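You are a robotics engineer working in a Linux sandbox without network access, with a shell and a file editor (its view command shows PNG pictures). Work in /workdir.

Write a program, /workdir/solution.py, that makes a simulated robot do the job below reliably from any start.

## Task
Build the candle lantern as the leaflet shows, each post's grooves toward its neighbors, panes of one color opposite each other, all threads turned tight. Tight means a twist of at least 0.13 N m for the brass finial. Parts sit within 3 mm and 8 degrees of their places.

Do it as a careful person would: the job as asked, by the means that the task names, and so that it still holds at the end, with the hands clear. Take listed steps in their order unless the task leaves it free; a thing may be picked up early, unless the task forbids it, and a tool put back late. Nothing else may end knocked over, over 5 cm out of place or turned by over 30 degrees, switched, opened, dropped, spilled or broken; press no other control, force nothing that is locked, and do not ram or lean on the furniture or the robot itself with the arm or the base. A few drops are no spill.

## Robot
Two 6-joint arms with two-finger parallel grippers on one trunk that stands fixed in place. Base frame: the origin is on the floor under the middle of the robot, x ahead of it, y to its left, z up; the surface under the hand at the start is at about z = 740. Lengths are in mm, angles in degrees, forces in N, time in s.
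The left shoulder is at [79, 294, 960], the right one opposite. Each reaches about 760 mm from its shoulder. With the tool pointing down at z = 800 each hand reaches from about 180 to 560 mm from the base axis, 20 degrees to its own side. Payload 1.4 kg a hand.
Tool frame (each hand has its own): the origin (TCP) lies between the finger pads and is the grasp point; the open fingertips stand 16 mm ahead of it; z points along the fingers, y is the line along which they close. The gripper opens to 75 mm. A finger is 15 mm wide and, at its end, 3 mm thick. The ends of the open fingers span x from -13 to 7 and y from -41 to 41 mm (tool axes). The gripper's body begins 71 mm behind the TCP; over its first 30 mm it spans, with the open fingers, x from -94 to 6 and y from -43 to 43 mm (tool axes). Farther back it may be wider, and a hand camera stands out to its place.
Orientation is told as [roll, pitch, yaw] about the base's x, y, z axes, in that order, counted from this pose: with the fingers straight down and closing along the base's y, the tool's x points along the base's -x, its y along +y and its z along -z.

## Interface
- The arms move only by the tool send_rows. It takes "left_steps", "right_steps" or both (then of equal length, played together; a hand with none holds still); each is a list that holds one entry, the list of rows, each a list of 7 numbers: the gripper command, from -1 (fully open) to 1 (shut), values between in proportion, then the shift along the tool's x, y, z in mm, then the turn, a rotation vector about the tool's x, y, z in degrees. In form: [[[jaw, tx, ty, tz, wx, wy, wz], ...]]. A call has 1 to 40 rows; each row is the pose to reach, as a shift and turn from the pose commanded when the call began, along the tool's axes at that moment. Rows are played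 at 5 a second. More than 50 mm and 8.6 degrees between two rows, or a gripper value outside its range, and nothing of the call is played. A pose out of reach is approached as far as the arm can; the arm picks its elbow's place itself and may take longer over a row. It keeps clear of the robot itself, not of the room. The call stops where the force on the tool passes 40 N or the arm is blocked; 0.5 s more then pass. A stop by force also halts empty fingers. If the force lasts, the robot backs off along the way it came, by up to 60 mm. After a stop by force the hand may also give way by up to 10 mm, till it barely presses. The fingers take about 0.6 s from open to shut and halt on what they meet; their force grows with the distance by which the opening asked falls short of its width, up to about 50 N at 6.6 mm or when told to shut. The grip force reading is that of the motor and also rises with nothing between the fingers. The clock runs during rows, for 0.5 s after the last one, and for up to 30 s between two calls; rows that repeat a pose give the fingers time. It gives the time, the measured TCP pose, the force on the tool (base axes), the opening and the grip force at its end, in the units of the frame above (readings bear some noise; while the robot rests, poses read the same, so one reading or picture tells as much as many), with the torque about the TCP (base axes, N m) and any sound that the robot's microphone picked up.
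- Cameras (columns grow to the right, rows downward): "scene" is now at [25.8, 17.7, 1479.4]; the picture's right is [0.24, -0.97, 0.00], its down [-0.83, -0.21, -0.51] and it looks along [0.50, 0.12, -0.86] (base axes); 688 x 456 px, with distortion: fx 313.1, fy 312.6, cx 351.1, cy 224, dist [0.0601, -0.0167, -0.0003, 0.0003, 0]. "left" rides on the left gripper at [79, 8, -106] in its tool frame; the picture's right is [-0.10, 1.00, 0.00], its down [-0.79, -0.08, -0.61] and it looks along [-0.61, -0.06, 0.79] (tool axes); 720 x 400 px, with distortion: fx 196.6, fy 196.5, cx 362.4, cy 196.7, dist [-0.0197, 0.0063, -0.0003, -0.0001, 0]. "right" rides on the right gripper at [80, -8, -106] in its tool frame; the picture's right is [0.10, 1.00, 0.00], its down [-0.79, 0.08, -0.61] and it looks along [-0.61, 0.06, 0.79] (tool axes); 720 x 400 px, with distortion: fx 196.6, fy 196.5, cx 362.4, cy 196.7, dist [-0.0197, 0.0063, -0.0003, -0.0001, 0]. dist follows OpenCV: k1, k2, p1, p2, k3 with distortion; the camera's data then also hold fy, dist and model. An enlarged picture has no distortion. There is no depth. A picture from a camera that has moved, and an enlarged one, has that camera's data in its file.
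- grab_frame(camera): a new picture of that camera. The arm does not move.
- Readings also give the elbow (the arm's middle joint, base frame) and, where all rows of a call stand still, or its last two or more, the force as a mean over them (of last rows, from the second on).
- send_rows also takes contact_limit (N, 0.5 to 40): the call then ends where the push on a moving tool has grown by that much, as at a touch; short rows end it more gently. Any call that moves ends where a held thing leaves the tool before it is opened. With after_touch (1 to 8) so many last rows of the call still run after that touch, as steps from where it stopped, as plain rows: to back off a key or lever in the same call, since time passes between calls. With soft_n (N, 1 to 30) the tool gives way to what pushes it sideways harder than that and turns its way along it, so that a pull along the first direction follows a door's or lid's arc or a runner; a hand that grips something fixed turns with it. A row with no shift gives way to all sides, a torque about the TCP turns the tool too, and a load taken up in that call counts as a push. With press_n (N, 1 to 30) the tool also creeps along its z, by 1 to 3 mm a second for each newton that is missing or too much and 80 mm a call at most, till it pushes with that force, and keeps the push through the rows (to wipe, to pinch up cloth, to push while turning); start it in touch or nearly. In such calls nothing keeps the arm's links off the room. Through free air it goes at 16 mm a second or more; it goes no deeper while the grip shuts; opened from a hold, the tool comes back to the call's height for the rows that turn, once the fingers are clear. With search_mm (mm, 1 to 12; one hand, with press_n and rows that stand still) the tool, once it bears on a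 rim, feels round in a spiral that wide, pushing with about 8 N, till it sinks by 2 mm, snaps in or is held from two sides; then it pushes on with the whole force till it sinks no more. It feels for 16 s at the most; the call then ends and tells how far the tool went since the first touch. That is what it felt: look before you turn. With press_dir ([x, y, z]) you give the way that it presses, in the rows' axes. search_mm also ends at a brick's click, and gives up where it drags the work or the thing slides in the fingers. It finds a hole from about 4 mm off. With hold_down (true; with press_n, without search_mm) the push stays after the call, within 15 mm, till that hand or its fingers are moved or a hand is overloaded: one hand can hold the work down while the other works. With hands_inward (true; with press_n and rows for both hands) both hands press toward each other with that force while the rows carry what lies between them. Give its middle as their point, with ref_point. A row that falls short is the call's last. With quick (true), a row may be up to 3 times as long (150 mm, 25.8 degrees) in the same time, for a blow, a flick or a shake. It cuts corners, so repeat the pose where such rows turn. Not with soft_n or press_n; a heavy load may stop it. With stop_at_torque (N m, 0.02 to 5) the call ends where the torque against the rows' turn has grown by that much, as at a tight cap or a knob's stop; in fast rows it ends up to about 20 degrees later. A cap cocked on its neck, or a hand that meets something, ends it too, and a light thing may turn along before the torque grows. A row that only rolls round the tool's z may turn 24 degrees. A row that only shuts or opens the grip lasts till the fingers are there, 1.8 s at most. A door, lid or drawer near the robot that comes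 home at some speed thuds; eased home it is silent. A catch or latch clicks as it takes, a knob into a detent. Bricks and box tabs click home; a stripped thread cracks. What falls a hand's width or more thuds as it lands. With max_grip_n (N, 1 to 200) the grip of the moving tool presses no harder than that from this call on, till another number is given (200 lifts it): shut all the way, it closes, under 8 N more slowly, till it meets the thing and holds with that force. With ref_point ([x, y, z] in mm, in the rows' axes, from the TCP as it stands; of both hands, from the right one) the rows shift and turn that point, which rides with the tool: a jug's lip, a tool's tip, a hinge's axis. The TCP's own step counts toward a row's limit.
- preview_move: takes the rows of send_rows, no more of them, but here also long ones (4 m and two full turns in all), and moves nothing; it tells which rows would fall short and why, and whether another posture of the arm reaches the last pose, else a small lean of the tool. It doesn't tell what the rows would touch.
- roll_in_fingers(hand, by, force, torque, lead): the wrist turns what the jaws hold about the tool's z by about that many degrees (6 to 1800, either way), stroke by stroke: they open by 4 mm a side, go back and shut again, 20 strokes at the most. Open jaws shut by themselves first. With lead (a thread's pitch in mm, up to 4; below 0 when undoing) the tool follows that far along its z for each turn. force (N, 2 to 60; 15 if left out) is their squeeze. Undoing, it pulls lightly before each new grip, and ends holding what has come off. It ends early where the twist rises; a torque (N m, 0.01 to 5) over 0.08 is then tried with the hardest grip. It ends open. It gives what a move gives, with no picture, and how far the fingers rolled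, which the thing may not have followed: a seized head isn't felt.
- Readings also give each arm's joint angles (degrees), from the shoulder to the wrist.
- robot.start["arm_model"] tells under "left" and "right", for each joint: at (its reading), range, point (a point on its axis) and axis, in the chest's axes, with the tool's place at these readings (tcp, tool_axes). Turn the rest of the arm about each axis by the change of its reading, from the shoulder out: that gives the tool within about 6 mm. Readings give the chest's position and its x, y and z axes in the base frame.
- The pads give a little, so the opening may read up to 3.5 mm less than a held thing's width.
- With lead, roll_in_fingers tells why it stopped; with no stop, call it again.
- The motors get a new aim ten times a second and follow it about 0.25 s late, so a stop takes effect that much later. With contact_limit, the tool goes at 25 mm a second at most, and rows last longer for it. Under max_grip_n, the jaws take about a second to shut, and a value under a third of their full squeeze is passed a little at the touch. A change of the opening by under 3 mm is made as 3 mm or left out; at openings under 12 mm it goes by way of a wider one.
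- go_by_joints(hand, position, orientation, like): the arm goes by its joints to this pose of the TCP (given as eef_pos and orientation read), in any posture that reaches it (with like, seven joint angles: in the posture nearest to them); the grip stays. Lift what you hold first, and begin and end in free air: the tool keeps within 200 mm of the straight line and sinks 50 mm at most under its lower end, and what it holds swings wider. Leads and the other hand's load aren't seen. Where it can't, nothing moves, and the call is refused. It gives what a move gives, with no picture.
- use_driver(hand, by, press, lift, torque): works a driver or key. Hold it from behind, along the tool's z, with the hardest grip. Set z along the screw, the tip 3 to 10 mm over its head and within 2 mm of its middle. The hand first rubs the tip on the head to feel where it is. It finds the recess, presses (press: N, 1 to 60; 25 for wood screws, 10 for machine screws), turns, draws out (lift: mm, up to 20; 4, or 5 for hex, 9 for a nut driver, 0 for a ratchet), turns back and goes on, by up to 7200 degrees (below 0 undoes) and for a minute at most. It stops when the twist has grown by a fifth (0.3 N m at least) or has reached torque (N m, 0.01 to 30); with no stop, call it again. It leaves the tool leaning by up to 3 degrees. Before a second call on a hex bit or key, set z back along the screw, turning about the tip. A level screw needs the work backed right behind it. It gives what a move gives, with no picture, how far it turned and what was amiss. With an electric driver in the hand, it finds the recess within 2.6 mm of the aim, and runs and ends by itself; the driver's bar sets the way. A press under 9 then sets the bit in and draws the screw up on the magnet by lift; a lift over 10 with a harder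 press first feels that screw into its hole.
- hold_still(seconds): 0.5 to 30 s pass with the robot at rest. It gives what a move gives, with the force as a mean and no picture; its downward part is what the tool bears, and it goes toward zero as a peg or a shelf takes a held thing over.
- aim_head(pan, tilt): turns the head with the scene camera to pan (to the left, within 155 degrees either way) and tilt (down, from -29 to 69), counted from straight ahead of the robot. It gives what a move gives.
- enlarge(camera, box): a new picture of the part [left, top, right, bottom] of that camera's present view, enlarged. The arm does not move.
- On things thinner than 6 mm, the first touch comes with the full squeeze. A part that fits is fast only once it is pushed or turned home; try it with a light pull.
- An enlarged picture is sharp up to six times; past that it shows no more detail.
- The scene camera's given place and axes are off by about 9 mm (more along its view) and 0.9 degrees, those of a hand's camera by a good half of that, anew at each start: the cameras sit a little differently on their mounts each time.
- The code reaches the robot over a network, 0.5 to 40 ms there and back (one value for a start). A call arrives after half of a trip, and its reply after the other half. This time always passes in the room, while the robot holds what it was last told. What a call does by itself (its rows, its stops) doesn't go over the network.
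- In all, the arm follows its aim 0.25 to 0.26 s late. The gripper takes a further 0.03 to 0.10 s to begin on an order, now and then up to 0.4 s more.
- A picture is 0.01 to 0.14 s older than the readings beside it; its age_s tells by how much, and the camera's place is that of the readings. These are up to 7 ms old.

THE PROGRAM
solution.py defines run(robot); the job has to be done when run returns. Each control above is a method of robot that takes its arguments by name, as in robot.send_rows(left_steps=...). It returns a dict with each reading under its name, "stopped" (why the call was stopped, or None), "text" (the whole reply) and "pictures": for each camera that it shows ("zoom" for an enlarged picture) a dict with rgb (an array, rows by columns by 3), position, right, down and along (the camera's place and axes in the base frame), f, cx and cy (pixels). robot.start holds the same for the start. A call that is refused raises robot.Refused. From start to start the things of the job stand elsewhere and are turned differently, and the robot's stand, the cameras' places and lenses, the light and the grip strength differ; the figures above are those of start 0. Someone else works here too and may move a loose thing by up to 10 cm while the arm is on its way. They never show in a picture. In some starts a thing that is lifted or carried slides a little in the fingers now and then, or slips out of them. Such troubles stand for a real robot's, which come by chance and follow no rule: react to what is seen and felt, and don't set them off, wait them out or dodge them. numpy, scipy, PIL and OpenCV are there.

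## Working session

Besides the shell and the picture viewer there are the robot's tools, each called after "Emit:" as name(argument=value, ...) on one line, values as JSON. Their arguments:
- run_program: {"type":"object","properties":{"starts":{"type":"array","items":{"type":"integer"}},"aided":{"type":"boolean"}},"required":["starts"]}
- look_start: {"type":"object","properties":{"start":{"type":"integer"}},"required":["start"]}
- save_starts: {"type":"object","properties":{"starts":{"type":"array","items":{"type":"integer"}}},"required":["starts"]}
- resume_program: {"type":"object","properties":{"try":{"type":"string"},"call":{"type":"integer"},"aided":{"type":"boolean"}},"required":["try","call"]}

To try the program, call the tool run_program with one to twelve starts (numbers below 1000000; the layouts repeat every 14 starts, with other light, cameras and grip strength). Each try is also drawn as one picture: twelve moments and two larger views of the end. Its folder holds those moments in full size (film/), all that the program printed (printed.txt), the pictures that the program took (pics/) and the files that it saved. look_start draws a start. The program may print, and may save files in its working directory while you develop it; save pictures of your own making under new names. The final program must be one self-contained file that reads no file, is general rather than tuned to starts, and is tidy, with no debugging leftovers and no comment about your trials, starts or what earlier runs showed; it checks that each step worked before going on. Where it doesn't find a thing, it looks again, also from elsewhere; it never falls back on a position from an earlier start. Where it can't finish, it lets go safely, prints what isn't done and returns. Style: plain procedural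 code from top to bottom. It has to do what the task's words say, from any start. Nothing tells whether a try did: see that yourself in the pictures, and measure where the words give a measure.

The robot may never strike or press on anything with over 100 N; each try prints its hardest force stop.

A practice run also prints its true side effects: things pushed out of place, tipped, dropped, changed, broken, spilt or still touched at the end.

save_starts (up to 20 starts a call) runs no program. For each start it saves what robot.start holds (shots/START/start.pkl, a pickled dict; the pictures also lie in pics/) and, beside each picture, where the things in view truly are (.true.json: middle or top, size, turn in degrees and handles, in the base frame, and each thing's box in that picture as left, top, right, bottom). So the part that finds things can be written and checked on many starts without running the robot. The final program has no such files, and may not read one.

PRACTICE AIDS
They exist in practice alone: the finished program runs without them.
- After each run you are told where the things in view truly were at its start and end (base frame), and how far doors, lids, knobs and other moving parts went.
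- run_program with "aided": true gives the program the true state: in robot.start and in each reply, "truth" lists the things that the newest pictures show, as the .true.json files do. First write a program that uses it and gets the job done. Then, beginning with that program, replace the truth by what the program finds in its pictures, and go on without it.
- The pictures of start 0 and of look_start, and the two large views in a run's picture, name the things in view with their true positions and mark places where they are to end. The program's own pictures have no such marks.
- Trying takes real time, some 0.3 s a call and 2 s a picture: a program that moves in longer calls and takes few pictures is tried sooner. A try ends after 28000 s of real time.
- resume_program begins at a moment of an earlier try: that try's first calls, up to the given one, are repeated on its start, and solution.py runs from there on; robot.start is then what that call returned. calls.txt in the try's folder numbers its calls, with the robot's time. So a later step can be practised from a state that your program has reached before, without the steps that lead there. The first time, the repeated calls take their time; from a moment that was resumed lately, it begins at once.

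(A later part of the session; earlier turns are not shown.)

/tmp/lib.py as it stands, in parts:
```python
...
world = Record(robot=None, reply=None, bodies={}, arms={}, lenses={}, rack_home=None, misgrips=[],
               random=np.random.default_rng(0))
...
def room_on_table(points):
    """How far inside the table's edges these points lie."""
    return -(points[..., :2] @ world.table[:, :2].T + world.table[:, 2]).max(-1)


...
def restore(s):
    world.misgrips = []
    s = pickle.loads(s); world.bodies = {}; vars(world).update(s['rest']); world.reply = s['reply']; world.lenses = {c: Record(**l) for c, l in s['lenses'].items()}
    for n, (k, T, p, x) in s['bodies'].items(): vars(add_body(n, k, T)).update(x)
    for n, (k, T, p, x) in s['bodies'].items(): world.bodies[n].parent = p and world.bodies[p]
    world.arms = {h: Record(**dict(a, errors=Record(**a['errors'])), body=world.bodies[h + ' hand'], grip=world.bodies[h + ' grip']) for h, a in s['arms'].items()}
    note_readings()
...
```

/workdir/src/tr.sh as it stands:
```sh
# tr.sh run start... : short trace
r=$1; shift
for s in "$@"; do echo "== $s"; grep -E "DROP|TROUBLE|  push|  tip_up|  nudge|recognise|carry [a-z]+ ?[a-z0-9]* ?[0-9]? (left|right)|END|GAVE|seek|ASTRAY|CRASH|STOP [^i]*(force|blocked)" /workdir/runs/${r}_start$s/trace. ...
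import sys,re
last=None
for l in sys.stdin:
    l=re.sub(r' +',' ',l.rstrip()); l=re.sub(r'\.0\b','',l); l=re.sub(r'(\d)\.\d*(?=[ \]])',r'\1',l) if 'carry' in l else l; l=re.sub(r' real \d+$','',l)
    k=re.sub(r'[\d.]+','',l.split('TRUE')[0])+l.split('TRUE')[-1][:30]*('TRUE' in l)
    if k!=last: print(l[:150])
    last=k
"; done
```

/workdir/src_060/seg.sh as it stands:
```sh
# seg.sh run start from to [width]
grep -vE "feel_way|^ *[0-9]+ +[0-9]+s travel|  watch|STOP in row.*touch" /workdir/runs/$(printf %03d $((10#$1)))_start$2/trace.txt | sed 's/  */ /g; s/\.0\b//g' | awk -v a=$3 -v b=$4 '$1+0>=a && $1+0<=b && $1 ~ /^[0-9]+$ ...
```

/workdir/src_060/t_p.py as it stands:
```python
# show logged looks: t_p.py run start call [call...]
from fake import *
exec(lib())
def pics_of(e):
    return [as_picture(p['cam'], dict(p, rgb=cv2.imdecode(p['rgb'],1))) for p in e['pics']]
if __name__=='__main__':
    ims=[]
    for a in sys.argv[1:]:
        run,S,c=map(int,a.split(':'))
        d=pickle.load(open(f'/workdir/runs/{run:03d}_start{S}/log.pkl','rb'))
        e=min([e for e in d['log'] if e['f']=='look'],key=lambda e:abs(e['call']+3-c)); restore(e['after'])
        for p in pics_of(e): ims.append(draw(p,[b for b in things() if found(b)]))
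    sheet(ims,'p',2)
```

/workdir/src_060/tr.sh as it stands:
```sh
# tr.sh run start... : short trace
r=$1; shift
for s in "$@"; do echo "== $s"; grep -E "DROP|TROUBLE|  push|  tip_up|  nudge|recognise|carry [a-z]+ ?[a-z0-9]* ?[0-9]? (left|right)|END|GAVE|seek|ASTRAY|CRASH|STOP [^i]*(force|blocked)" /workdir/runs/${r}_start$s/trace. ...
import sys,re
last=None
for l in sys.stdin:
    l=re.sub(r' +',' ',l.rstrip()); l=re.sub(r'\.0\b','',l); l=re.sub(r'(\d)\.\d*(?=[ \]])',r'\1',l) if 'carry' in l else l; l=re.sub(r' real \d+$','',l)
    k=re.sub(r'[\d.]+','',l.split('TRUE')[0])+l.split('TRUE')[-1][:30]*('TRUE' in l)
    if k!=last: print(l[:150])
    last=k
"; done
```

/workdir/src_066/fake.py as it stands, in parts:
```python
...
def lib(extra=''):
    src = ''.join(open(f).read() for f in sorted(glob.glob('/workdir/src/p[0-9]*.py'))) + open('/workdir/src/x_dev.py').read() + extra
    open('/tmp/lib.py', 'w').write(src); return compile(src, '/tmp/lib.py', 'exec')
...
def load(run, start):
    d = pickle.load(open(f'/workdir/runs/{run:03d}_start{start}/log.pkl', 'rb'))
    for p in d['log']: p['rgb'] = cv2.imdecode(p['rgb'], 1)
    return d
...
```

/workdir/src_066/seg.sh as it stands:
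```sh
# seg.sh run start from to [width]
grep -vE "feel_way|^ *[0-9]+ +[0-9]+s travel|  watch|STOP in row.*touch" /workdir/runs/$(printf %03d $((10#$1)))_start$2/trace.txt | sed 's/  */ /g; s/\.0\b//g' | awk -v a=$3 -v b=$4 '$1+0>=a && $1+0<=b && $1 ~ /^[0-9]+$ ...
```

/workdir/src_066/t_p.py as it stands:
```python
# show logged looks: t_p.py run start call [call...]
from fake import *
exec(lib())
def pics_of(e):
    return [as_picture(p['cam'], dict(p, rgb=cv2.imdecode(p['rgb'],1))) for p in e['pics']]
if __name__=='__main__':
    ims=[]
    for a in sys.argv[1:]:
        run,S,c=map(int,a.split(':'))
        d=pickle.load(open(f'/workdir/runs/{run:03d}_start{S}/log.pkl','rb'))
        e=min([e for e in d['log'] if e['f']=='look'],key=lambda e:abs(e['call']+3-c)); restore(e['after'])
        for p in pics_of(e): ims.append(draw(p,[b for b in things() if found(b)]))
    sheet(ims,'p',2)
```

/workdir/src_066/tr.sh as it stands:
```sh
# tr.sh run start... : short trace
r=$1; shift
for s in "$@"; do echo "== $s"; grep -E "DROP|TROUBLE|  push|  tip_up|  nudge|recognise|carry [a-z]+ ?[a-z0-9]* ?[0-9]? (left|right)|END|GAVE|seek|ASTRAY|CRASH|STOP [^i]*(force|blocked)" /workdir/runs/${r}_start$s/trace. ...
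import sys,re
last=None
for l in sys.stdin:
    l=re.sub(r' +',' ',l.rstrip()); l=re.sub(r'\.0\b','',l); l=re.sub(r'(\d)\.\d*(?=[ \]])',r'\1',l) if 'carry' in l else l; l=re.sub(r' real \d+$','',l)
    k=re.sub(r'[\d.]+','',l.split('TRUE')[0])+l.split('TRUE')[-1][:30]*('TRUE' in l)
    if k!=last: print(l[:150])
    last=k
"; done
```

Emit:
run_program(starts=[178,179,180,181,182,183,184,186,187,188])

```text
start 178: the program ran to its end; ended at 1972 s after 1462 calls; force stops 0; side effects: none; picture: runs/069_start178/film.png
truly, at the start (base frame, mm): lantern base middle [523.0, 227.0, 820.0], turned -132.0 degrees; grooved post middle [642.0, 71.0, 814.0], turned -86.0 degrees; grooved post middle [646.0, 21.0, 814.0], turned -86.0 degrees; grooved post middle [650.0, -29.0, 814.0], turned -86.0 degrees; grooved post middle [654.0, -78.0, 814.0], turned -86.0 degrees; candle cup middle [636.0, 424.0, 749.0], turned 68.0 degrees; pillar candle middle [301.0, 248.0, 774.0], turned 84.0 degrees; pink pane middle [381.0, 461.0, 808.0], turned -70.0 degrees; teal pane middle [466.0, 492.0, 808.0], turned -70.0 degrees; pink pane middle [428.0, 478.0, 808.0], turned -70.0 degrees; teal pane middle [513.0, 509.0, 808.0], turned -70.0 degrees; top frame middle [387.0, -61.0, 745.0], turned 168.0 degrees; brass finial middle [553.0, 74.0, 752.0], turned -77.0 degrees; brass finial middle [566.0, -185.0, 752.0], turned 51.0 degrees; brass finial middle [618.0, -169.0, 752.0], turned 171.0 degrees; brass finial middle [493.0, -280.0, 752.0], turned -21.0 degrees
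truly, at the end (base frame, mm): lantern base middle [334.0, 4.0, 820.0], turned -180.0 degrees; grooved post middle [384.0, 54.0, 818.0], turned 179.0 degrees; grooved post middle [383.0, -46.0, 818.0], turned 90.0 degrees; grooved post middle [284.0, -47.0, 818.0], turned 0.0 degrees; grooved post middle [284.0, 54.0, 818.0], turned -91.0 degrees; pillar candle middle [334.0, 3.0, 794.0], turned -14.0 degrees; pink pane middle [284.0, 4.0, 820.0], turned 90.0 degrees; teal pane middle [334.0, 54.0, 820.0], turned 1.0 degrees; pink pane middle [384.0, 4.0, 820.0], turned -90.0 degrees; teal pane middle [333.0, -47.0, 820.0], turned -180.0 degrees; top frame middle [334.0, 4.0, 885.0], turned -90.0 degrees; brass finial middle [284.0, -46.0, 907.0], turned -89.0 degrees; brass finial middle [284.0, 54.0, 907.0], turned 61.0 degrees; brass finial middle [384.0, 54.0, 907.0], turned -92.0 degrees; brass finial middle [384.0, -46.0, 907.0], turned 24.0 degrees
Trying again: the candle slipped out of the fingers
Trying again: the post 3 slipped out of the fingers
Trying again: the pane 0 slipped out of the fingers
Trying again: the pane 1 slipped out of the fingers
Trying again: the pane 2 slipped out of the fingers
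Trying again: the finial 2 slipped out of the fingers
Trying again: the finial 2 slipped out of the fingers
Trying again: something is in the way of the fingers at the finial 3

start 179: the program ran to its end; ended at 2897 s after 1787 calls; force stops 0; side effects: lantern finial is still touched; picture: runs/069_start179/film.png
truly, at the start (base frame, mm): lantern base middle [507.0, 20.0, 820.0], turned -2.0 degrees; grooved post middle [573.0, -107.0, 814.0], turned -103.0 degrees; grooved post middle [561.0, -155.0, 814.0], turned -103.0 degrees; grooved post middle [550.0, -204.0, 814.0], turned -103.0 degrees; grooved post middle [539.0, -253.0, 814.0], turned -103.0 degrees; candle cup middle [376.0, 111.0, 749.0], turned -21.0 degrees; pillar candle middle [591.0, 154.0, 774.0], turned 103.0 degrees; pink pane middle [354.0, 264.0, 808.0], turned -86.0 degrees; teal pane middle [444.0, 270.0, 808.0], turned -86.0 degrees; pink pane middle [404.0, 267.0, 808.0], turned -86.0 degrees; teal pane middle [494.0, 273.0, 808.0], turned -86.0 degrees; top frame middle [414.0, -166.0, 745.0], turned -6.0 degrees; brass finial middle [360.0, -14.0, 752.0], turned -110.0 degrees; brass finial middle [524.0, -318.0, 752.0], turned 106.0 degrees; brass finial middle [294.0, -269.0, 752.0], turned -84.0 degrees; brass finial middle [457.0, -299.0, 752.0], turned -2.0 degrees
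truly, at the end (base frame, mm): lantern base middle [312.0, -21.0, 820.0], turned 2.0 degrees; grooved post middle [363.0, -69.0, 818.0], turned 92.0 degrees; grooved post middle [260.0, 27.0, 818.0], turned -88.0 degrees; grooved post middle [264.0, -73.0, 818.0], turned 1.0 degrees; candle cup middle [311.0, -21.0, 765.0], turned 26.0 degrees; pillar candle middle [312.0, -21.0, 794.0], turned 61.0 degrees; pink pane middle [362.0, -19.0, 820.0], turned -88.0 degrees; teal pane middle [310.0, 28.0, 820.0], turned 2.0 degrees; pink pane middle [263.0, -23.0, 820.0], turned -88.0 degrees; teal pane middle [314.0, -71.0, 820.0], turned 2.0 degrees; top frame middle [313.0, -21.0, 885.0], turned -88.0 degrees; brass finial middle [357.0, -158.0, 752.0], turned 100.0 degrees; brass finial middle [524.0, -318.0, 752.0], turned 106.0 degrees; brass finial middle [294.0, -269.0, 752.0], turned -84.0 degrees; brass finial middle [62.0, 82.0, 149.0], turned -176.0 degrees
Trying again: the post 0 slipped out of the fingers
Trying again: the pane 0 slipped out of the fingers
Trying again: the left arm was stopped: the held thing left the tool
Trying again: the frame slipped out of the fingers
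Trying again: the finial 3 slipped out of the fingers
Trying again: the finial 3 slipped out of the fingers
Trying again: the finial 3 slipped out of the fingers
Trying again: the finial 3 is not in sight
Trying again: the finial 3 is not in sight
Trying again: the finial 3 is not in sight
CRASH KeyError('time')

start 180: the program ran to its end; ended at 1531 s after 1138 calls; force stops 0; side effects: none; picture: runs/069_start180/film.png
truly, at the start (base frame, mm): lantern base middle [538.0, 110.0, 820.0], turned -97.0 degrees; grooved post middle [536.0, -26.0, 814.0], turned -105.0 degrees; grooved post middle [523.0, -74.0, 814.0], turned -105.0 degrees; grooved post middle [510.0, -123.0, 814.0], turned -105.0 degrees; grooved post middle [497.0, -171.0, 814.0], turned -105.0 degrees; candle cup middle [628.0, 265.0, 749.0], turned -110.0 degrees; pillar candle middle [508.0, 232.0, 774.0], turned -51.0 degrees; pink pane middle [352.0, 385.0, 808.0], turned -89.0 degrees; teal pane middle [442.0, 387.0, 808.0], turned -89.0 degrees; pink pane middle [402.0, 386.0, 808.0], turned -89.0 degrees; teal pane middle [492.0, 388.0, 808.0], turned -89.0 degrees; top frame middle [368.0, 140.0, 745.0], turned 0.0 degrees; brass finial middle [459.0, -293.0, 752.0], turned -135.0 degrees; brass finial middle [399.0, 1.0, 752.0], turned 124.0 degrees; brass finial middle [390.0, -208.0, 752.0], turned 57.0 degrees; brass finial middle [726.0, -100.0, 752.0], turned -170.0 degrees
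truly, at the end (base frame, mm): lantern base middle [352.0, -34.0, 820.0], turned -90.0 degrees; grooved post middle [302.0, 16.0, 818.0], turned -90.0 degrees; grooved post middle [401.0, -84.0, 818.0], turned 90.0 degrees; grooved post middle [301.0, -85.0, 818.0], turned 0.0 degrees; candle cup middle [351.0, -35.0, 765.0], turned -168.0 degrees; pillar candle middle [352.0, -36.0, 794.0], turned -95.0 degrees; pink pane middle [301.0, -33.0, 820.0], turned 90.0 degrees; teal pane middle [352.0, 16.0, 820.0], turned 179.0 degrees; pink pane middle [402.0, -34.0, 820.0], turned 90.0 degrees; teal pane middle [351.0, -84.0, 820.0], turned -180.0 degrees; top frame middle [351.0, -34.0, 885.0], turned 0.0 degrees; brass finial middle [301.0, -84.0, 907.0], turned -105.0 degrees; brass finial middle [401.0, -85.0, 907.0], turned -137.0 degrees; brass finial middle [302.0, 16.0, 907.0], turned 100.0 degrees; brass finial middle [402.0, 15.0, 907.0], turned -110.0 degrees
Trying again: the cup slipped out of the fingers
Trying again: the post 3 slipped out of the fingers
Trying again: the left arm was stopped: the held thing left the tool
Trying again: the frame slipped out of the fingers
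Trying again: the finial 0 slipped out of the fingers

start 181: the program ran to its end; ended at 1864 s after 1262 calls; force stops 0; side effects: none; picture: runs/069_start181/film.png
truly, at the start (base frame, mm): lantern base middle [511.0, -9.0, 820.0], turned 14.0 degrees; grooved post middle [538.0, -160.0, 814.0], turned -87.0 degrees; grooved post middle [541.0, -210.0, 814.0], turned -87.0 degrees; grooved post middle [543.0, -260.0, 814.0], turned -87.0 degrees; grooved post middle [545.0, -310.0, 814.0], turned -87.0 degrees; candle cup middle [328.0, 93.0, 749.0], turned 105.0 degrees; pillar candle middle [633.0, 135.0, 774.0], turned -76.0 degrees; pink pane middle [352.0, 291.0, 808.0], turned -95.0 degrees; teal pane middle [442.0, 283.0, 808.0], turned -95.0 degrees; pink pane middle [402.0, 287.0, 808.0], turned -95.0 degrees; teal pane middle [492.0, 279.0, 808.0], turned -95.0 degrees; top frame middle [379.0, -190.0, 745.0], turned -95.0 degrees; brass finial middle [359.0, -35.0, 752.0], turned -170.0 degrees; brass finial middle [441.0, -414.0, 752.0], turned -19.0 degrees; brass finial middle [496.0, -437.0, 752.0], turned 78.0 degrees; brass finial middle [337.0, -335.0, 752.0], turned 4.0 degrees
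truly, at the end (base frame, mm): lantern base middle [344.0, -12.0, 820.0], turned 7.0 degrees; grooved post middle [300.0, -68.0, 818.0], turned 5.0 degrees; grooved post middle [387.0, 43.0, 818.0], turned -173.0 degrees; grooved post middle [288.0, 31.0, 818.0], turned -84.0 degrees; grooved post middle [399.0, -56.0, 818.0], turned 97.0 degrees; candle cup middle [344.0, -13.0, 765.0], turned -113.0 degrees; pillar candle middle [344.0, -12.0, 794.0], turned -85.0 degrees; pink pane middle [294.0, -18.0, 820.0], turned 97.0 degrees; teal pane middle [337.0, 37.0, 820.0], turned -173.0 degrees; pink pane middle [393.0, -7.0, 820.0], turned 97.0 degrees; teal pane middle [349.0, -63.0, 820.0], turned -173.0 degrees; top frame middle [343.0, -12.0, 885.0], turned -173.0 degrees; brass finial middle [387.0, 43.0, 907.0], turned 153.0 degrees; brass finial middle [288.0, 31.0, 907.0], turned -81.0 degrees; brass finial middle [300.0, -68.0, 907.0], turned 147.0 degrees; brass finial middle [399.0, -56.0, 907.0], turned 16.0 degrees
Trying again: the post 3 slipped out of the fingers
Trying again: the post 3 slipped out of the fingers
Trying again: the left arm was stopped: the held thing left the tool
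Trying again: the pane 3 slipped out of the fingers
Trying again: the finial 1 is not where it was
Trying again: the finial 2 slipped out of the fingers

start 182: the program ran to its end; ended at 1455 s after 1079 calls; force stops 0; side effects: none; picture: runs/069_start182/film.png
truly, at the start (base frame, mm): lantern base middle [500.0, 213.0, 820.0], turned -87.0 degrees; grooved post middle [552.0, 37.0, 814.0], turned -85.0 degrees; grooved post middle [556.0, -13.0, 814.0], turned -85.0 degrees; grooved post middle [561.0, -62.0, 814.0], turned -85.0 degrees; grooved post middle [565.0, -112.0, 814.0], turned -85.0 degrees; candle cup middle [604.0, 373.0, 749.0], turned -162.0 degrees; pillar candle middle [349.0, 234.0, 774.0], turned 71.0 degrees; pink pane middle [370.0, 373.0, 808.0], turned -53.0 degrees; teal pane middle [442.0, 427.0, 808.0], turned -53.0 degrees; pink pane middle [410.0, 403.0, 808.0], turned -53.0 degrees; teal pane middle [482.0, 456.0, 808.0], turned -53.0 degrees; top frame middle [356.0, -18.0, 745.0], turned -120.0 degrees; brass finial middle [415.0, -203.0, 752.0], turned -11.0 degrees; brass finial middle [615.0, 93.0, 752.0], turned 78.0 degrees; brass finial middle [497.0, -207.0, 752.0], turned 117.0 degrees; brass finial middle [669.0, -161.0, 752.0], turned -103.0 degrees
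truly, at the end (base frame, mm): lantern base middle [326.0, 4.0, 820.0], turned -92.0 degrees; grooved post middle [278.0, 56.0, 818.0], turned -94.0 degrees; grooved post middle [378.0, 52.0, 818.0], turned 177.0 degrees; grooved post middle [374.0, -48.0, 818.0], turned 85.0 degrees; grooved post middle [274.0, -44.0, 818.0], turned -2.0 degrees; candle cup middle [326.0, 5.0, 765.0], turned -148.0 degrees; pillar candle middle [326.0, 5.0, 794.0], turned 54.0 degrees; pink pane middle [276.0, 6.0, 820.0], turned -92.0 degrees; teal pane middle [328.0, 54.0, 820.0], turned -2.0 degrees; pink pane middle [376.0, 1.0, 820.0], turned -92.0 degrees; teal pane middle [324.0, -46.0, 820.0], turned -2.0 degrees; top frame middle [326.0, 4.0, 885.0], turned -93.0 degrees; brass finial middle [274.0, -44.0, 907.0], turned 33.0 degrees; brass finial middle [378.0, 52.0, 907.0], turned -54.0 degrees; brass finial middle [278.0, 56.0, 907.0], turned -171.0 degrees; brass finial middle [374.0, -48.0, 907.0], turned -118.0 degrees
Trying again: the cup slipped out of the fingers
Trying again: the post 2 slipped out of the fingers
Trying again: the frame slipped out of the fingers
Trying again: the finial 1 slipped out of the fingers

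start 183: the program ran to its end; ended at 1919 s after 1043 calls; force stops 0; side effects: lantern candle on the floor; picture: runs/069_start183/film.png
truly, at the start (base frame, mm): lantern base middle [401.0, 233.0, 820.0], turned -101.0 degrees; grooved post middle [513.0, 48.0, 814.0], turned -91.0 degrees; grooved post middle [513.0, -2.0, 814.0], turned -91.0 degrees; grooved post middle [512.0, -52.0, 814.0], turned -91.0 degrees; grooved post middle [512.0, -102.0, 814.0], turned -91.0 degrees; candle cup middle [355.0, 416.0, 749.0], turned 167.0 degrees; pillar candle middle [551.0, 306.0, 774.0], turned -147.0 degrees; pink pane middle [436.0, 419.0, 808.0], turned -77.0 degrees; teal pane middle [524.0, 440.0, 808.0], turned -77.0 degrees; pink pane middle [485.0, 430.0, 808.0], turned -77.0 degrees; teal pane middle [572.0, 451.0, 808.0], turned -77.0 degrees; top frame middle [297.0, 17.0, 745.0], turned 29.0 degrees; brass finial middle [580.0, -179.0, 752.0], turned -103.0 degrees; brass finial middle [219.0, 195.0, 752.0], turned -147.0 degrees; brass finial middle [548.0, 149.0, 752.0], turned 161.0 degrees; brass finial middle [365.0, -193.0, 752.0], turned -101.0 degrees
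truly, at the end (base frame, mm): lantern base middle [303.0, -3.0, 820.0], turned -179.0 degrees; grooved post middle [513.0, 48.0, 814.0], turned -91.0 degrees; grooved post middle [513.0, -2.0, 814.0], turned -91.0 degrees; grooved post middle [512.0, -52.0, 814.0], turned -91.0 degrees; grooved post middle [512.0, -102.0, 814.0], turned -91.0 degrees; candle cup middle [303.0, -4.0, 765.0], turned 22.0 degrees; pillar candle middle [318.0, -913.0, 20.0], turned -86.0 degrees; pink pane middle [436.0, 419.0, 808.0], turned -77.0 degrees; teal pane middle [524.0, 440.0, 808.0], turned -77.0 degrees; pink pane middle [485.0, 430.0, 808.0], turned -77.0 degrees; teal pane middle [572.0, 451.0, 808.0], turned -77.0 degrees; top frame middle [478.0, -280.0, 745.0], turned -1.0 degrees; brass finial middle [580.0, -179.0, 752.0], turned -103.0 degrees; brass finial middle [219.0, 195.0, 752.0], turned -147.0 degrees; brass finial middle [548.0, 149.0, 752.0], turned 161.0 degrees; brass finial middle [365.0, -193.0, 752.0], turned -101.0 degrees
Trying again: the frame slipped out of the fingers
Trying again: the cup slipped out of the fingers
Trying again: the candle slipped out of the fingers
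Trying again: the candle slipped out of the fingers
Trying again: the candle is not in sight
Trying again: the candle is not in sight
Trying again: the candle is not in sight
CRASH KeyError('lost')

start 184: the program ran to its end; ended at 1623 s after 1194 calls; force stops 0; side effects: none; picture: runs/069_start184/film.png
truly, at the start (base frame, mm): lantern base middle [549.0, 161.0, 820.0], turned 162.0 degrees; grooved post middle [492.0, -31.0, 814.0], turned -76.0 degrees; grooved post middle [504.0, -80.0, 814.0], turned -76.0 degrees; grooved post middle [516.0, -128.0, 814.0], turned -76.0 degrees; grooved post middle [529.0, -177.0, 814.0], turned -76.0 degrees; candle cup middle [402.0, 99.0, 749.0], turned -118.0 degrees; pillar candle middle [617.0, -24.0, 774.0], turned -141.0 degrees; pink pane middle [279.0, 323.0, 808.0], turned -86.0 degrees; teal pane middle [369.0, 330.0, 808.0], turned -86.0 degrees; pink pane middle [329.0, 327.0, 808.0], turned -86.0 degrees; teal pane middle [419.0, 333.0, 808.0], turned -86.0 degrees; top frame middle [378.0, -382.0, 745.0], turned -92.0 degrees; brass finial middle [528.0, -282.0, 752.0], turned 38.0 degrees; brass finial middle [356.0, -205.0, 752.0], turned -63.0 degrees; brass finial middle [368.0, 7.0, 752.0], turned -160.0 degrees; brass finial middle [670.0, -237.0, 752.0], turned -174.0 degrees
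truly, at the end (base frame, mm): lantern base middle [302.0, -42.0, 820.0], turned -180.0 degrees; grooved post middle [252.0, 8.0, 818.0], turned -90.0 degrees; grooved post middle [253.0, -92.0, 818.0], turned 0.0 degrees; grooved post middle [352.0, 8.0, 818.0], turned 180.0 degrees; grooved post middle [352.0, -92.0, 818.0], turned 90.0 degrees; candle cup middle [303.0, -42.0, 765.0], turned -133.0 degrees; pillar candle middle [303.0, -43.0, 794.0], turned -163.0 degrees; pink pane middle [353.0, -41.0, 820.0], turned 90.0 degrees; teal pane middle [303.0, -92.0, 820.0], turned -180.0 degrees; pink pane middle [252.0, -43.0, 820.0], turned 90.0 degrees; teal pane middle [303.0, 8.0, 820.0], turned 0.0 degrees; top frame middle [302.0, -41.0, 885.0], turned 0.0 degrees; brass finial middle [252.0, 8.0, 907.0], turned 67.0 degrees; brass finial middle [353.0, -92.0, 907.0], turned -97.0 degrees; brass finial middle [352.0, 8.0, 907.0], turned 173.0 degrees; brass finial middle [253.0, -92.0, 907.0], turned 129.0 degrees
Trying again: the post 2 slipped out of the fingers
Trying again: the pane 3 slipped out of the fingers
Trying again: the left arm was stopped: the held thing left the tool
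Trying again: the frame slipped out of the fingers
Trying again: the finial 2 slipped out of the fingers

start 186: the program ran to its end; ended at 1825 s after 1281 calls; force stops 0; side effects: none; picture: runs/069_start186/film.png
truly, at the start (base frame, mm): lantern base middle [572.0, 217.0, 820.0], turned -98.0 degrees; grooved post middle [498.0, 55.0, 814.0], turned -99.0 degrees; grooved post middle [490.0, 6.0, 814.0], turned -99.0 degrees; grooved post middle [482.0, -44.0, 814.0], turned -99.0 degrees; grooved post middle [475.0, -93.0, 814.0], turned -99.0 degrees; candle cup middle [394.0, 228.0, 749.0], turned 153.0 degrees; pillar candle middle [395.0, 352.0, 774.0], turned -137.0 degrees; pink pane middle [468.0, 434.0, 808.0], turned -91.0 degrees; teal pane middle [558.0, 432.0, 808.0], turned -91.0 degrees; pink pane middle [518.0, 433.0, 808.0], turned -91.0 degrees; teal pane middle [608.0, 431.0, 808.0], turned -91.0 degrees; top frame middle [337.0, -47.0, 745.0], turned -100.0 degrees; brass finial middle [486.0, -163.0, 752.0], turned 43.0 degrees; brass finial middle [386.0, -275.0, 752.0], turned -130.0 degrees; brass finial middle [592.0, 104.0, 752.0], turned 13.0 degrees; brass finial middle [446.0, 127.0, 752.0], turned 101.0 degrees
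truly, at the end (base frame, mm): lantern base middle [304.0, -3.0, 820.0], turned -89.0 degrees; grooved post middle [353.0, 48.0, 818.0], turned -177.0 degrees; grooved post middle [355.0, -53.0, 818.0], turned 91.0 degrees; grooved post middle [254.0, 46.0, 818.0], turned -88.0 degrees; grooved post middle [256.0, -54.0, 818.0], turned 1.0 degrees; candle cup middle [304.0, -3.0, 765.0], turned 62.0 degrees; pillar candle middle [305.0, -3.0, 794.0], turned 178.0 degrees; pink pane middle [355.0, -3.0, 820.0], turned -89.0 degrees; pink pane middle [255.0, -5.0, 820.0], turned -89.0 degrees; top frame middle [305.0, -4.0, 885.0], turned 1.0 degrees; brass finial middle [255.0, -54.0, 907.0], turned 134.0 degrees; brass finial middle [355.0, -52.0, 907.0], turned -13.0 degrees; brass finial middle [354.0, 48.0, 907.0], turned -66.0 degrees; brass finial middle [254.0, 46.0, 907.0], turned -101.0 degrees
Trying again: the frame slipped out of the fingers
Trying again: the post 3 slipped out of the fingers
Trying again: the pane 0 slipped out of the fingers
Trying again: the pane 1 slipped out of the fingers
Trying again: the pane 2 slipped out of the fingers
Trying again: the frame slipped out of the fingers
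Trying again: the finial 0 slipped out of the fingers

start 187: the program ran to its end; ended at 3081 s after 1914 calls; force stops 0; side effects: lantern pane on the floor; picture: runs/069_start187/film.png
truly, at the start (base frame, mm): lantern base middle [539.0, 126.0, 820.0], turned -104.0 degrees; grooved post middle [578.0, -19.0, 814.0], turned -120.0 degrees; grooved post middle [553.0, -62.0, 814.0], turned -120.0 degrees; grooved post middle [527.0, -105.0, 814.0], turned -120.0 degrees; grooved post middle [502.0, -148.0, 814.0], turned -120.0 degrees; candle cup middle [452.0, 261.0, 749.0], turned 74.0 degrees; pillar candle middle [291.0, 350.0, 774.0], turned 137.0 degrees; pink pane middle [408.0, 468.0, 808.0], turned -115.0 degrees; teal pane middle [490.0, 431.0, 808.0], turned -115.0 degrees; pink pane middle [454.0, 448.0, 808.0], turned -115.0 degrees; teal pane middle [536.0, 410.0, 808.0], turned -115.0 degrees; top frame middle [364.0, -27.0, 745.0], turned 3.0 degrees; brass finial middle [400.0, 184.0, 752.0], turned 15.0 degrees; brass finial middle [309.0, 89.0, 752.0], turned 23.0 degrees; brass finial middle [349.0, -143.0, 752.0], turned 25.0 degrees; brass finial middle [475.0, -306.0, 752.0], turned 155.0 degrees
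truly, at the end (base frame, mm): lantern base middle [320.0, -28.0, 820.0], turned -90.0 degrees; grooved post middle [370.0, -79.0, 818.0], turned 90.0 degrees; grooved post middle [371.0, 22.0, 818.0], turned 177.0 degrees; grooved post middle [270.0, 22.0, 818.0], turned -90.0 degrees; grooved post middle [270.0, -78.0, 818.0], turned 0.0 degrees; candle cup middle [321.0, -28.0, 765.0], turned 14.0 degrees; pillar candle middle [321.0, -27.0, 794.0], turned 152.0 degrees; pink pane middle [270.0, -27.0, 820.0], turned 90.0 degrees; teal pane middle [489.0, 432.0, 808.0], turned -115.0 degrees; pink pane middle [370.0, -30.0, 820.0], turned 90.0 degrees; teal pane middle [126.0, 273.0, 2.0], turned -136.0 degrees; top frame middle [358.0, -392.0, 745.0], turned -27.0 degrees; brass finial middle [400.0, 184.0, 752.0], turned 15.0 degrees; brass finial middle [477.0, 123.0, 752.0], turned -7.0 degrees; brass finial middle [349.0, -143.0, 752.0], turned 25.0 degrees; brass finial middle [475.0, -306.0, 752.0], turned 155.0 degrees
Trying again: the right arm was stopped: the held thing left the tool
Trying again: the pane 3 slipped out of the fingers
Trying again: the finial 1 slipped out of the fingers
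Trying again: the pane 3 is not where it was pushed
Trying again: the pane 3 is not in sight
Trying again: the pane 3 is not in sight
Trying again: the pane 3 is not in sight
CRASH KeyError('lost')

start 188: the program ran to its end; ended at 3326 s after 2059 calls; force stops 0; side effects: lantern finial on the floor; picture: runs/069_start188/film.png
truly, at the start (base frame, mm): lantern base middle [385.0, 245.0, 820.0], turned -3.0 degrees; grooved post middle [545.0, -7.0, 814.0], turned -93.0 degrees; grooved post middle [542.0, -57.0, 814.0], turned -93.0 degrees; grooved post middle [540.0, -107.0, 814.0], turned -93.0 degrees; grooved post middle [537.0, -157.0, 814.0], turned -93.0 degrees; candle cup middle [540.0, 168.0, 749.0], turned 8.0 degrees; pillar candle middle [520.0, 303.0, 774.0], turned 137.0 degrees; pink pane middle [356.0, 421.0, 808.0], turned -58.0 degrees; teal pane middle [432.0, 469.0, 808.0], turned -58.0 degrees; pink pane middle [398.0, 448.0, 808.0], turned -58.0 degrees; teal pane middle [474.0, 496.0, 808.0], turned -58.0 degrees; top frame middle [380.0, 42.0, 745.0], turned -119.0 degrees; brass finial middle [471.0, -175.0, 752.0], turned -176.0 degrees; brass finial middle [393.0, -123.0, 752.0], turned -155.0 degrees; brass finial middle [640.0, -149.0, 752.0], turned -151.0 degrees; brass finial middle [537.0, -299.0, 752.0], turned 43.0 degrees
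truly, at the end (base frame, mm): lantern base middle [319.0, -5.0, 820.0], turned -89.0 degrees; grooved post middle [268.0, 45.0, 818.0], turned -91.0 degrees; grooved post middle [368.0, 46.0, 818.0], turned -179.0 degrees; grooved post middle [269.0, -56.0, 818.0], turned 0.0 degrees; grooved post middle [370.0, -55.0, 818.0], turned 90.0 degrees; candle cup middle [319.0, -5.0, 765.0], turned -68.0 degrees; pillar candle middle [320.0, -4.0, 794.0], turned 108.0 degrees; pink pane middle [269.0, -5.0, 820.0], turned -89.0 degrees; teal pane middle [318.0, 45.0, 820.0], turned 1.0 degrees; pink pane middle [369.0, -3.0, 820.0], turned -89.0 degrees; teal pane middle [319.0, -55.0, 820.0], turned 1.0 degrees; top frame middle [319.0, -4.0, 885.0], turned 1.0 degrees; brass finial middle [471.0, -175.0, 752.0], turned -176.0 degrees; brass finial middle [171.0, -191.0, 12.0], turned -103.0 degrees; brass finial middle [640.0, -149.0, 752.0], turned -151.0 degrees; brass finial middle [537.0, -299.0, 752.0], turned 43.0 degrees
Trying again: the post 0 slipped out of the fingers
Trying again: the pane 0 slipped out of the fingers
Trying again: the pane 0 slipped out of the fingers
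Trying again: the left arm was stopped: the held thing left the tool
Trying again: something is in the way of the fingers at the frame
Trying again: the finial 0 slipped out of the fingers
Trying again: the finial 0 slipped out of the fingers
Trying again: the finial 0 slipped out of the fingers
Trying again: the finial 0 is not in sight
Trying again: the finial 0 is not in sight
Trying again: the finial 0 is not in sight
CRASH KeyError('lost')
```

```bash
cd /workdir/src; sh tr.sh 069 179 | sed -n '/carry finial 3/,/seek/p'; sh tr.sh 069 188 | sed -n '/carry finial 0/,/seek/p'; sh tr.sh 069 183 | sed -n '/carry candle/,/seek/p';  sh tr.sh 069 187 | sed -n '/carry pane 3/,/seek/p'; grep -h SOUND ../runs/069_*/trace.txt | head -20
```

```text
 851 1163s carry finial 3 right tilt 15 cost 2 to [-50 -50 154 0 0 15 ]
 870 1201s DROP finial 3 [271.2 44. 931.9]
 897 1240s recognise finial 3 True [271. 42.5 907.2] lean 0 base score 1.78 TRUE []
 899 1254s carry finial 3 right tilt 15 cost 1 to [-50 -50 154 0 0 90 ]
 911 1275s DROP finial 3 [270.6 41.9 931.4]
 936 1305s recognise finial 3 True [269.1 41.1 907. ] lean 0 base score 1.80 TRUE []
 938 1319s carry finial 3 right tilt 15 cost 1 to [-50 -50 154 0 0 180 ]
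 949 1338s DROP finial 3 [268.7 41.9 932.4]
 974 1370s recognise finial 3 False TRUE []
 990 1395s seek_from_above ['finial 3']
 907 1177s carry finial 0 left tilt 20 cost 1 to [-50 -50 154 0 0 0 ]
 920 1210s DROP finial 0 [450.3 -95.2 871.5]
 945 1244s recognise finial 0 True [ 504.8 -214.7 750.5] lean 91 fallen None score 1.79 TRUE []
 947 1260s carry finial 0 right tilt 105 cost 6 to [ 445 -278 750 -75 65 75]
 970 1302s recognise finial 0 True [ 443. -265.6 750.3] lean 89 fallen None score 1.85 TRUE []
 970 1302s carry finial 0 right tilt 65 cost 2 to [ 441 -276 742 2 14 -21]
 983 1333s DROP finial 0 [ 440. -276.3 791.7]
 986 1337s feel_way TROUBLE the finial 0 slipped out of the fingers
1009 1369s recognise finial 0 True [ 400.5 -272.3 749.4] lean 115 fallen None score 1.76 TRUE []
1011 1386s carry finial 0 right tilt 65 cost 3 to [ 405 -272 745 29 -19 110]
1035 1429s recognise finial 0 True [ 404.7 -275.1 752.6] lean 0 None score 1.28 TRUE []
1035 1429s carry finial 0 right tilt 15 cost 2 to [ 50 -50 154 0 0 150 ]
1048 1464s DROP finial 0 [327. -85.6 915.2]
1073 1498s recognise finial 0 False TRUE []
1073 1498s seek_from_above ['finial 0']
 239 341s carry candle left tilt 30 cost 0 to [ 0 0 19 0 0 0]
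 252 365s DROP candle [436.8 51.3 819.1]
 280 399s recognise candle True [436.8 48.7 774. ] lean 0 None score 1.10 TRUE []
 282 414s carry candle left tilt 30 cost 0 to [ 0 0 19 -0 -0 -150]
 300 442s DROP candle [301.5 2.1 908.6]
 329 482s recognise candle False TRUE []
 329 482s seek_from_above ['candle']
 573 709s carry pane 3 left tilt 35 cost 0 to [-50 0 20 -0 -0 -90]
 591 736s DROP pane 3 [397.9 98.8 814.1]
 618 766s recognise pane 3 True [249.3 98.7 745.2] lean 84 fallen None score 0.96 TRUE []
 640 816s push [246.3 193.6 742.5 -86.8 90. ] []
 640 816s nudge True
 640 816s carry finial 1 left tilt 15 cost 3 to [486 130 740 0 0 150]
 652 843s DROP finial 1 [318.6 98.9 773. ]
 680 887s recognise finial 1 True [318.8 100.3 752.6] lean 0 None score 1.97 TRUE []
 688 898s recognise pane 3 True [246.7 193.3 742.5] lean 90 fallen None score 0.90 TRUE []
 690 913s carry finial 1 left tilt 15 cost 3 to [486 130 740 0 0 -23]
 724 960s push [246.4 204.6 742.5 -83.1 90. ] []
 739 977s push [256. 159.7 742.5 76.3 90. ] []
 754 997s look TROUBLE the pane 3 is not where it was
 762 1012s recognise pane 3 True [241.3 240.2 742.5] lean 90 fallen None score 0.99 TRUE []
 762 1012s push [241.3 240.2 742.5 -72.8 90. ] []
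 793 1057s look TROUBLE the pane 3 is not where it was
 797 1069s ASTRAY [ 9.1 3. -4.5 -0.1 0.2 -0.3] [ 68.5 45.8 64.2 67.5 111.4 65.7] [ 69.7 45.8 64.1 68.1 111.3 66.8] ["right joints allow a turn about t
 798 1070s ASTRAY [ 9.3 2.3 -3.6 -0. 0.3 -0.3] [ 68.5 45.8 64.2 67.5 111.4 65.7] [ 69.7 45.7 64.4 68. 111.2 66.7] []
 803 1071s recognise pane 3 False TRUE []
 803 1071s push TROUBLE the pane 3 is not where it was pushed
 830 1113s recognise pane 3 False TRUE []
 854 1153s seek_from_above ['pane 3']
 698  910s   SOUND pane 1 [-0.3  0.  -0.   0.   0.   0. ]
 260  362s   SOUND post 0 [-0.  -0.  -6.7 -0.  -0.   0. ]
 372  469s   SOUND post 1 [  0.    0.  -15.1   0.    0.    0.1]
```

```bash
cd /workdir/src; sh seg.sh 69 187 700 803 210 | grep -v likeliest; python3 - <<'E'
from fake import *
exec(lib())
d=pickle.load(open('/workdir/runs/069_start187/log.pkl','rb'))
print([(e['f'],e['call']) for e in d['log'] if 720<=e['call']<=803])
restore(d['states'][762]); print(world.table, [ (x, room_on_table(np.array([x,240.,740]))) for x in (200,220,240)])
E
python3 t_p.py 69:187:746 69:187:754 69:187:770 69:187:790
```

```text
 700 928s take width 20.6
 709 941s look l n2 finial 1 0.70/189 drift 1/0.1 off 1.4 at [484.7 132.8 740. -0. -0. -22.9]
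 709 941s push pane 3 left cost 0.5 [246.7 193.3 742.5 -86.5 90. ] -> [248. 205.2 742.5] turn 4 
 714 949s look l n2 pane 3 0.68/326 drift 1.4/0.2 off 0.4 at [306.1 196.6 742.5 -67.7 -71.7 71.7]
 718 955s touch_down 1.6
 724 960s look l n2 pane 3 0.69/321 drift 1.5/0.3 off 0.3 at [305.5 211.7 742.5 -65.9 -74.3 74.3]
 724 960s push [246.4 204.6 742.5 -83.1 90. ] []
 724 960s push pane 3 left cost 0.5 [246.4 204.6 742.5 -83.1 90. ] -> [255.2 157.5 742.5] turn -17 
 729 965s look l n2 pane 3 0.56/364 drift 1.3/0.3 off 0.7 at [305.4 212.4 742.5 -65.7 -74.6 74.6]
 733 970s touch_down 2.3
 739 977s look l n2 pane 3 0.52/363 drift 1.8/0.3 off 0.8 at [313.9 145.7 742.5 -75.2 -59.1 59.1]
 739 977s push [256. 159.7 742.5 76.3 90. ] []
 739 977s push pane 3 left cost 0.5 [256. 159.7 742.5 76.3 90. ] -> [290.5 249.2 742.5] turn 9 
 744 982s look l n2 pane 3 0.55/327 drift 1.3/0.1 off 1.2 at [314.6 145.2 742.5 -75.2 -59. 59. ]
 748 988s touch_down 1.6
 754 997s look TROUBLE the pane 3 is not where it was
 762 1012s recognise pane 3 True [241.3 240.2 742.5] lean 90 fallen None score 0.99 TRUE []
 762 1012s push [241.3 240.2 742.5 -72.8 90. ] []
 762 1012s push pane 3 left cost 0.5 [241.3 240.2 742.5 -72.8 90. ] -> [251.5 218.4 742.5] turn -8 
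 768 1029s look l n2 pane 3 0.58/355 drift 0.8/0.2 off 0.9 at [297.9 257.4 742.5 -60.2 -81.8 81.8]
 772 1035s touch_down 1.8
 778 1041s look l n2 pane 3 0.66/361 drift 2.1/0.2 off 0.9 at [302.2 224.5 742.5 -66.4 -73.6 73.6]
 778 1041s push [243. 218.4 742.5 -84.1 90. ] []
 778 1041s push pane 3 left cost 0.5 [243. 218.4 742.5 -84.1 90. ] -> [242.6 242.3 742.5] turn 14 
 783 1046s look l n2 pane 3 0.77/309 drift 1.4/0.1 off 1.2 at [302.2 224.6 742.5 -66.4 -73.7 73.7]
 787 1051s touch_down 1.9
 790 1056s STOP None ['heard: thud'] [-0.1 -1. -0.2]
 793 1057s look TROUBLE the pane 3 is not where it was
 797 1069s ASTRAY [ 9.1 3. -4.5 -0.1 0.2 -0.3] [ 68.5 45.8 64.2 67.5 111.4 65.7] [ 69.7 45.8 64.1 68.1 111.3 66.8] ["right joints allow a turn about the tool's z of: [50, -190]"]
 798 1070s ASTRAY [ 9.3 2.3 -3.6 -0. 0.3 -0.3] [ 68.5 45.8 64.2 67.5 111.4 65.7] [ 69.7 45.7 64.4 68. 111.2 66.7] []
 803 1071s recognise pane 3 False TRUE []
 803 1071s push TROUBLE the pane 3 is not where it was pushed
 803 1071s regroup None 
[('look', 721), ('look', 726), ('look', 736), ('look', 741), ('look', 751), ('recognise', 762), ('look', 765), ('look', 775), ('look', 780), ('look', 790), ('recognise', 803)]
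[[   -1.     -0.    239.8]
 [   -1.      0.    235. ]
 [   -0.9     0.4    18.1]
 [    1.     -0.   -895. ]
 [    0.     -1.   -620. ]
 [   -0.2    -1.   -443.2]
 [    0.      1.   -695. ]
 [    0.9     0.5 -1030.1]
 [    0.8     0.6 -1031. ]
 [   -0.      1.   -692.1]
 [    0.     -1.   -515.3]
 [    1.      0.   -799.8]] [(200, np.float64(-37.344994584417236)), (220, np.float64(-17.34603573593151)), (240, np.float64(2.6529231125542196))]
```

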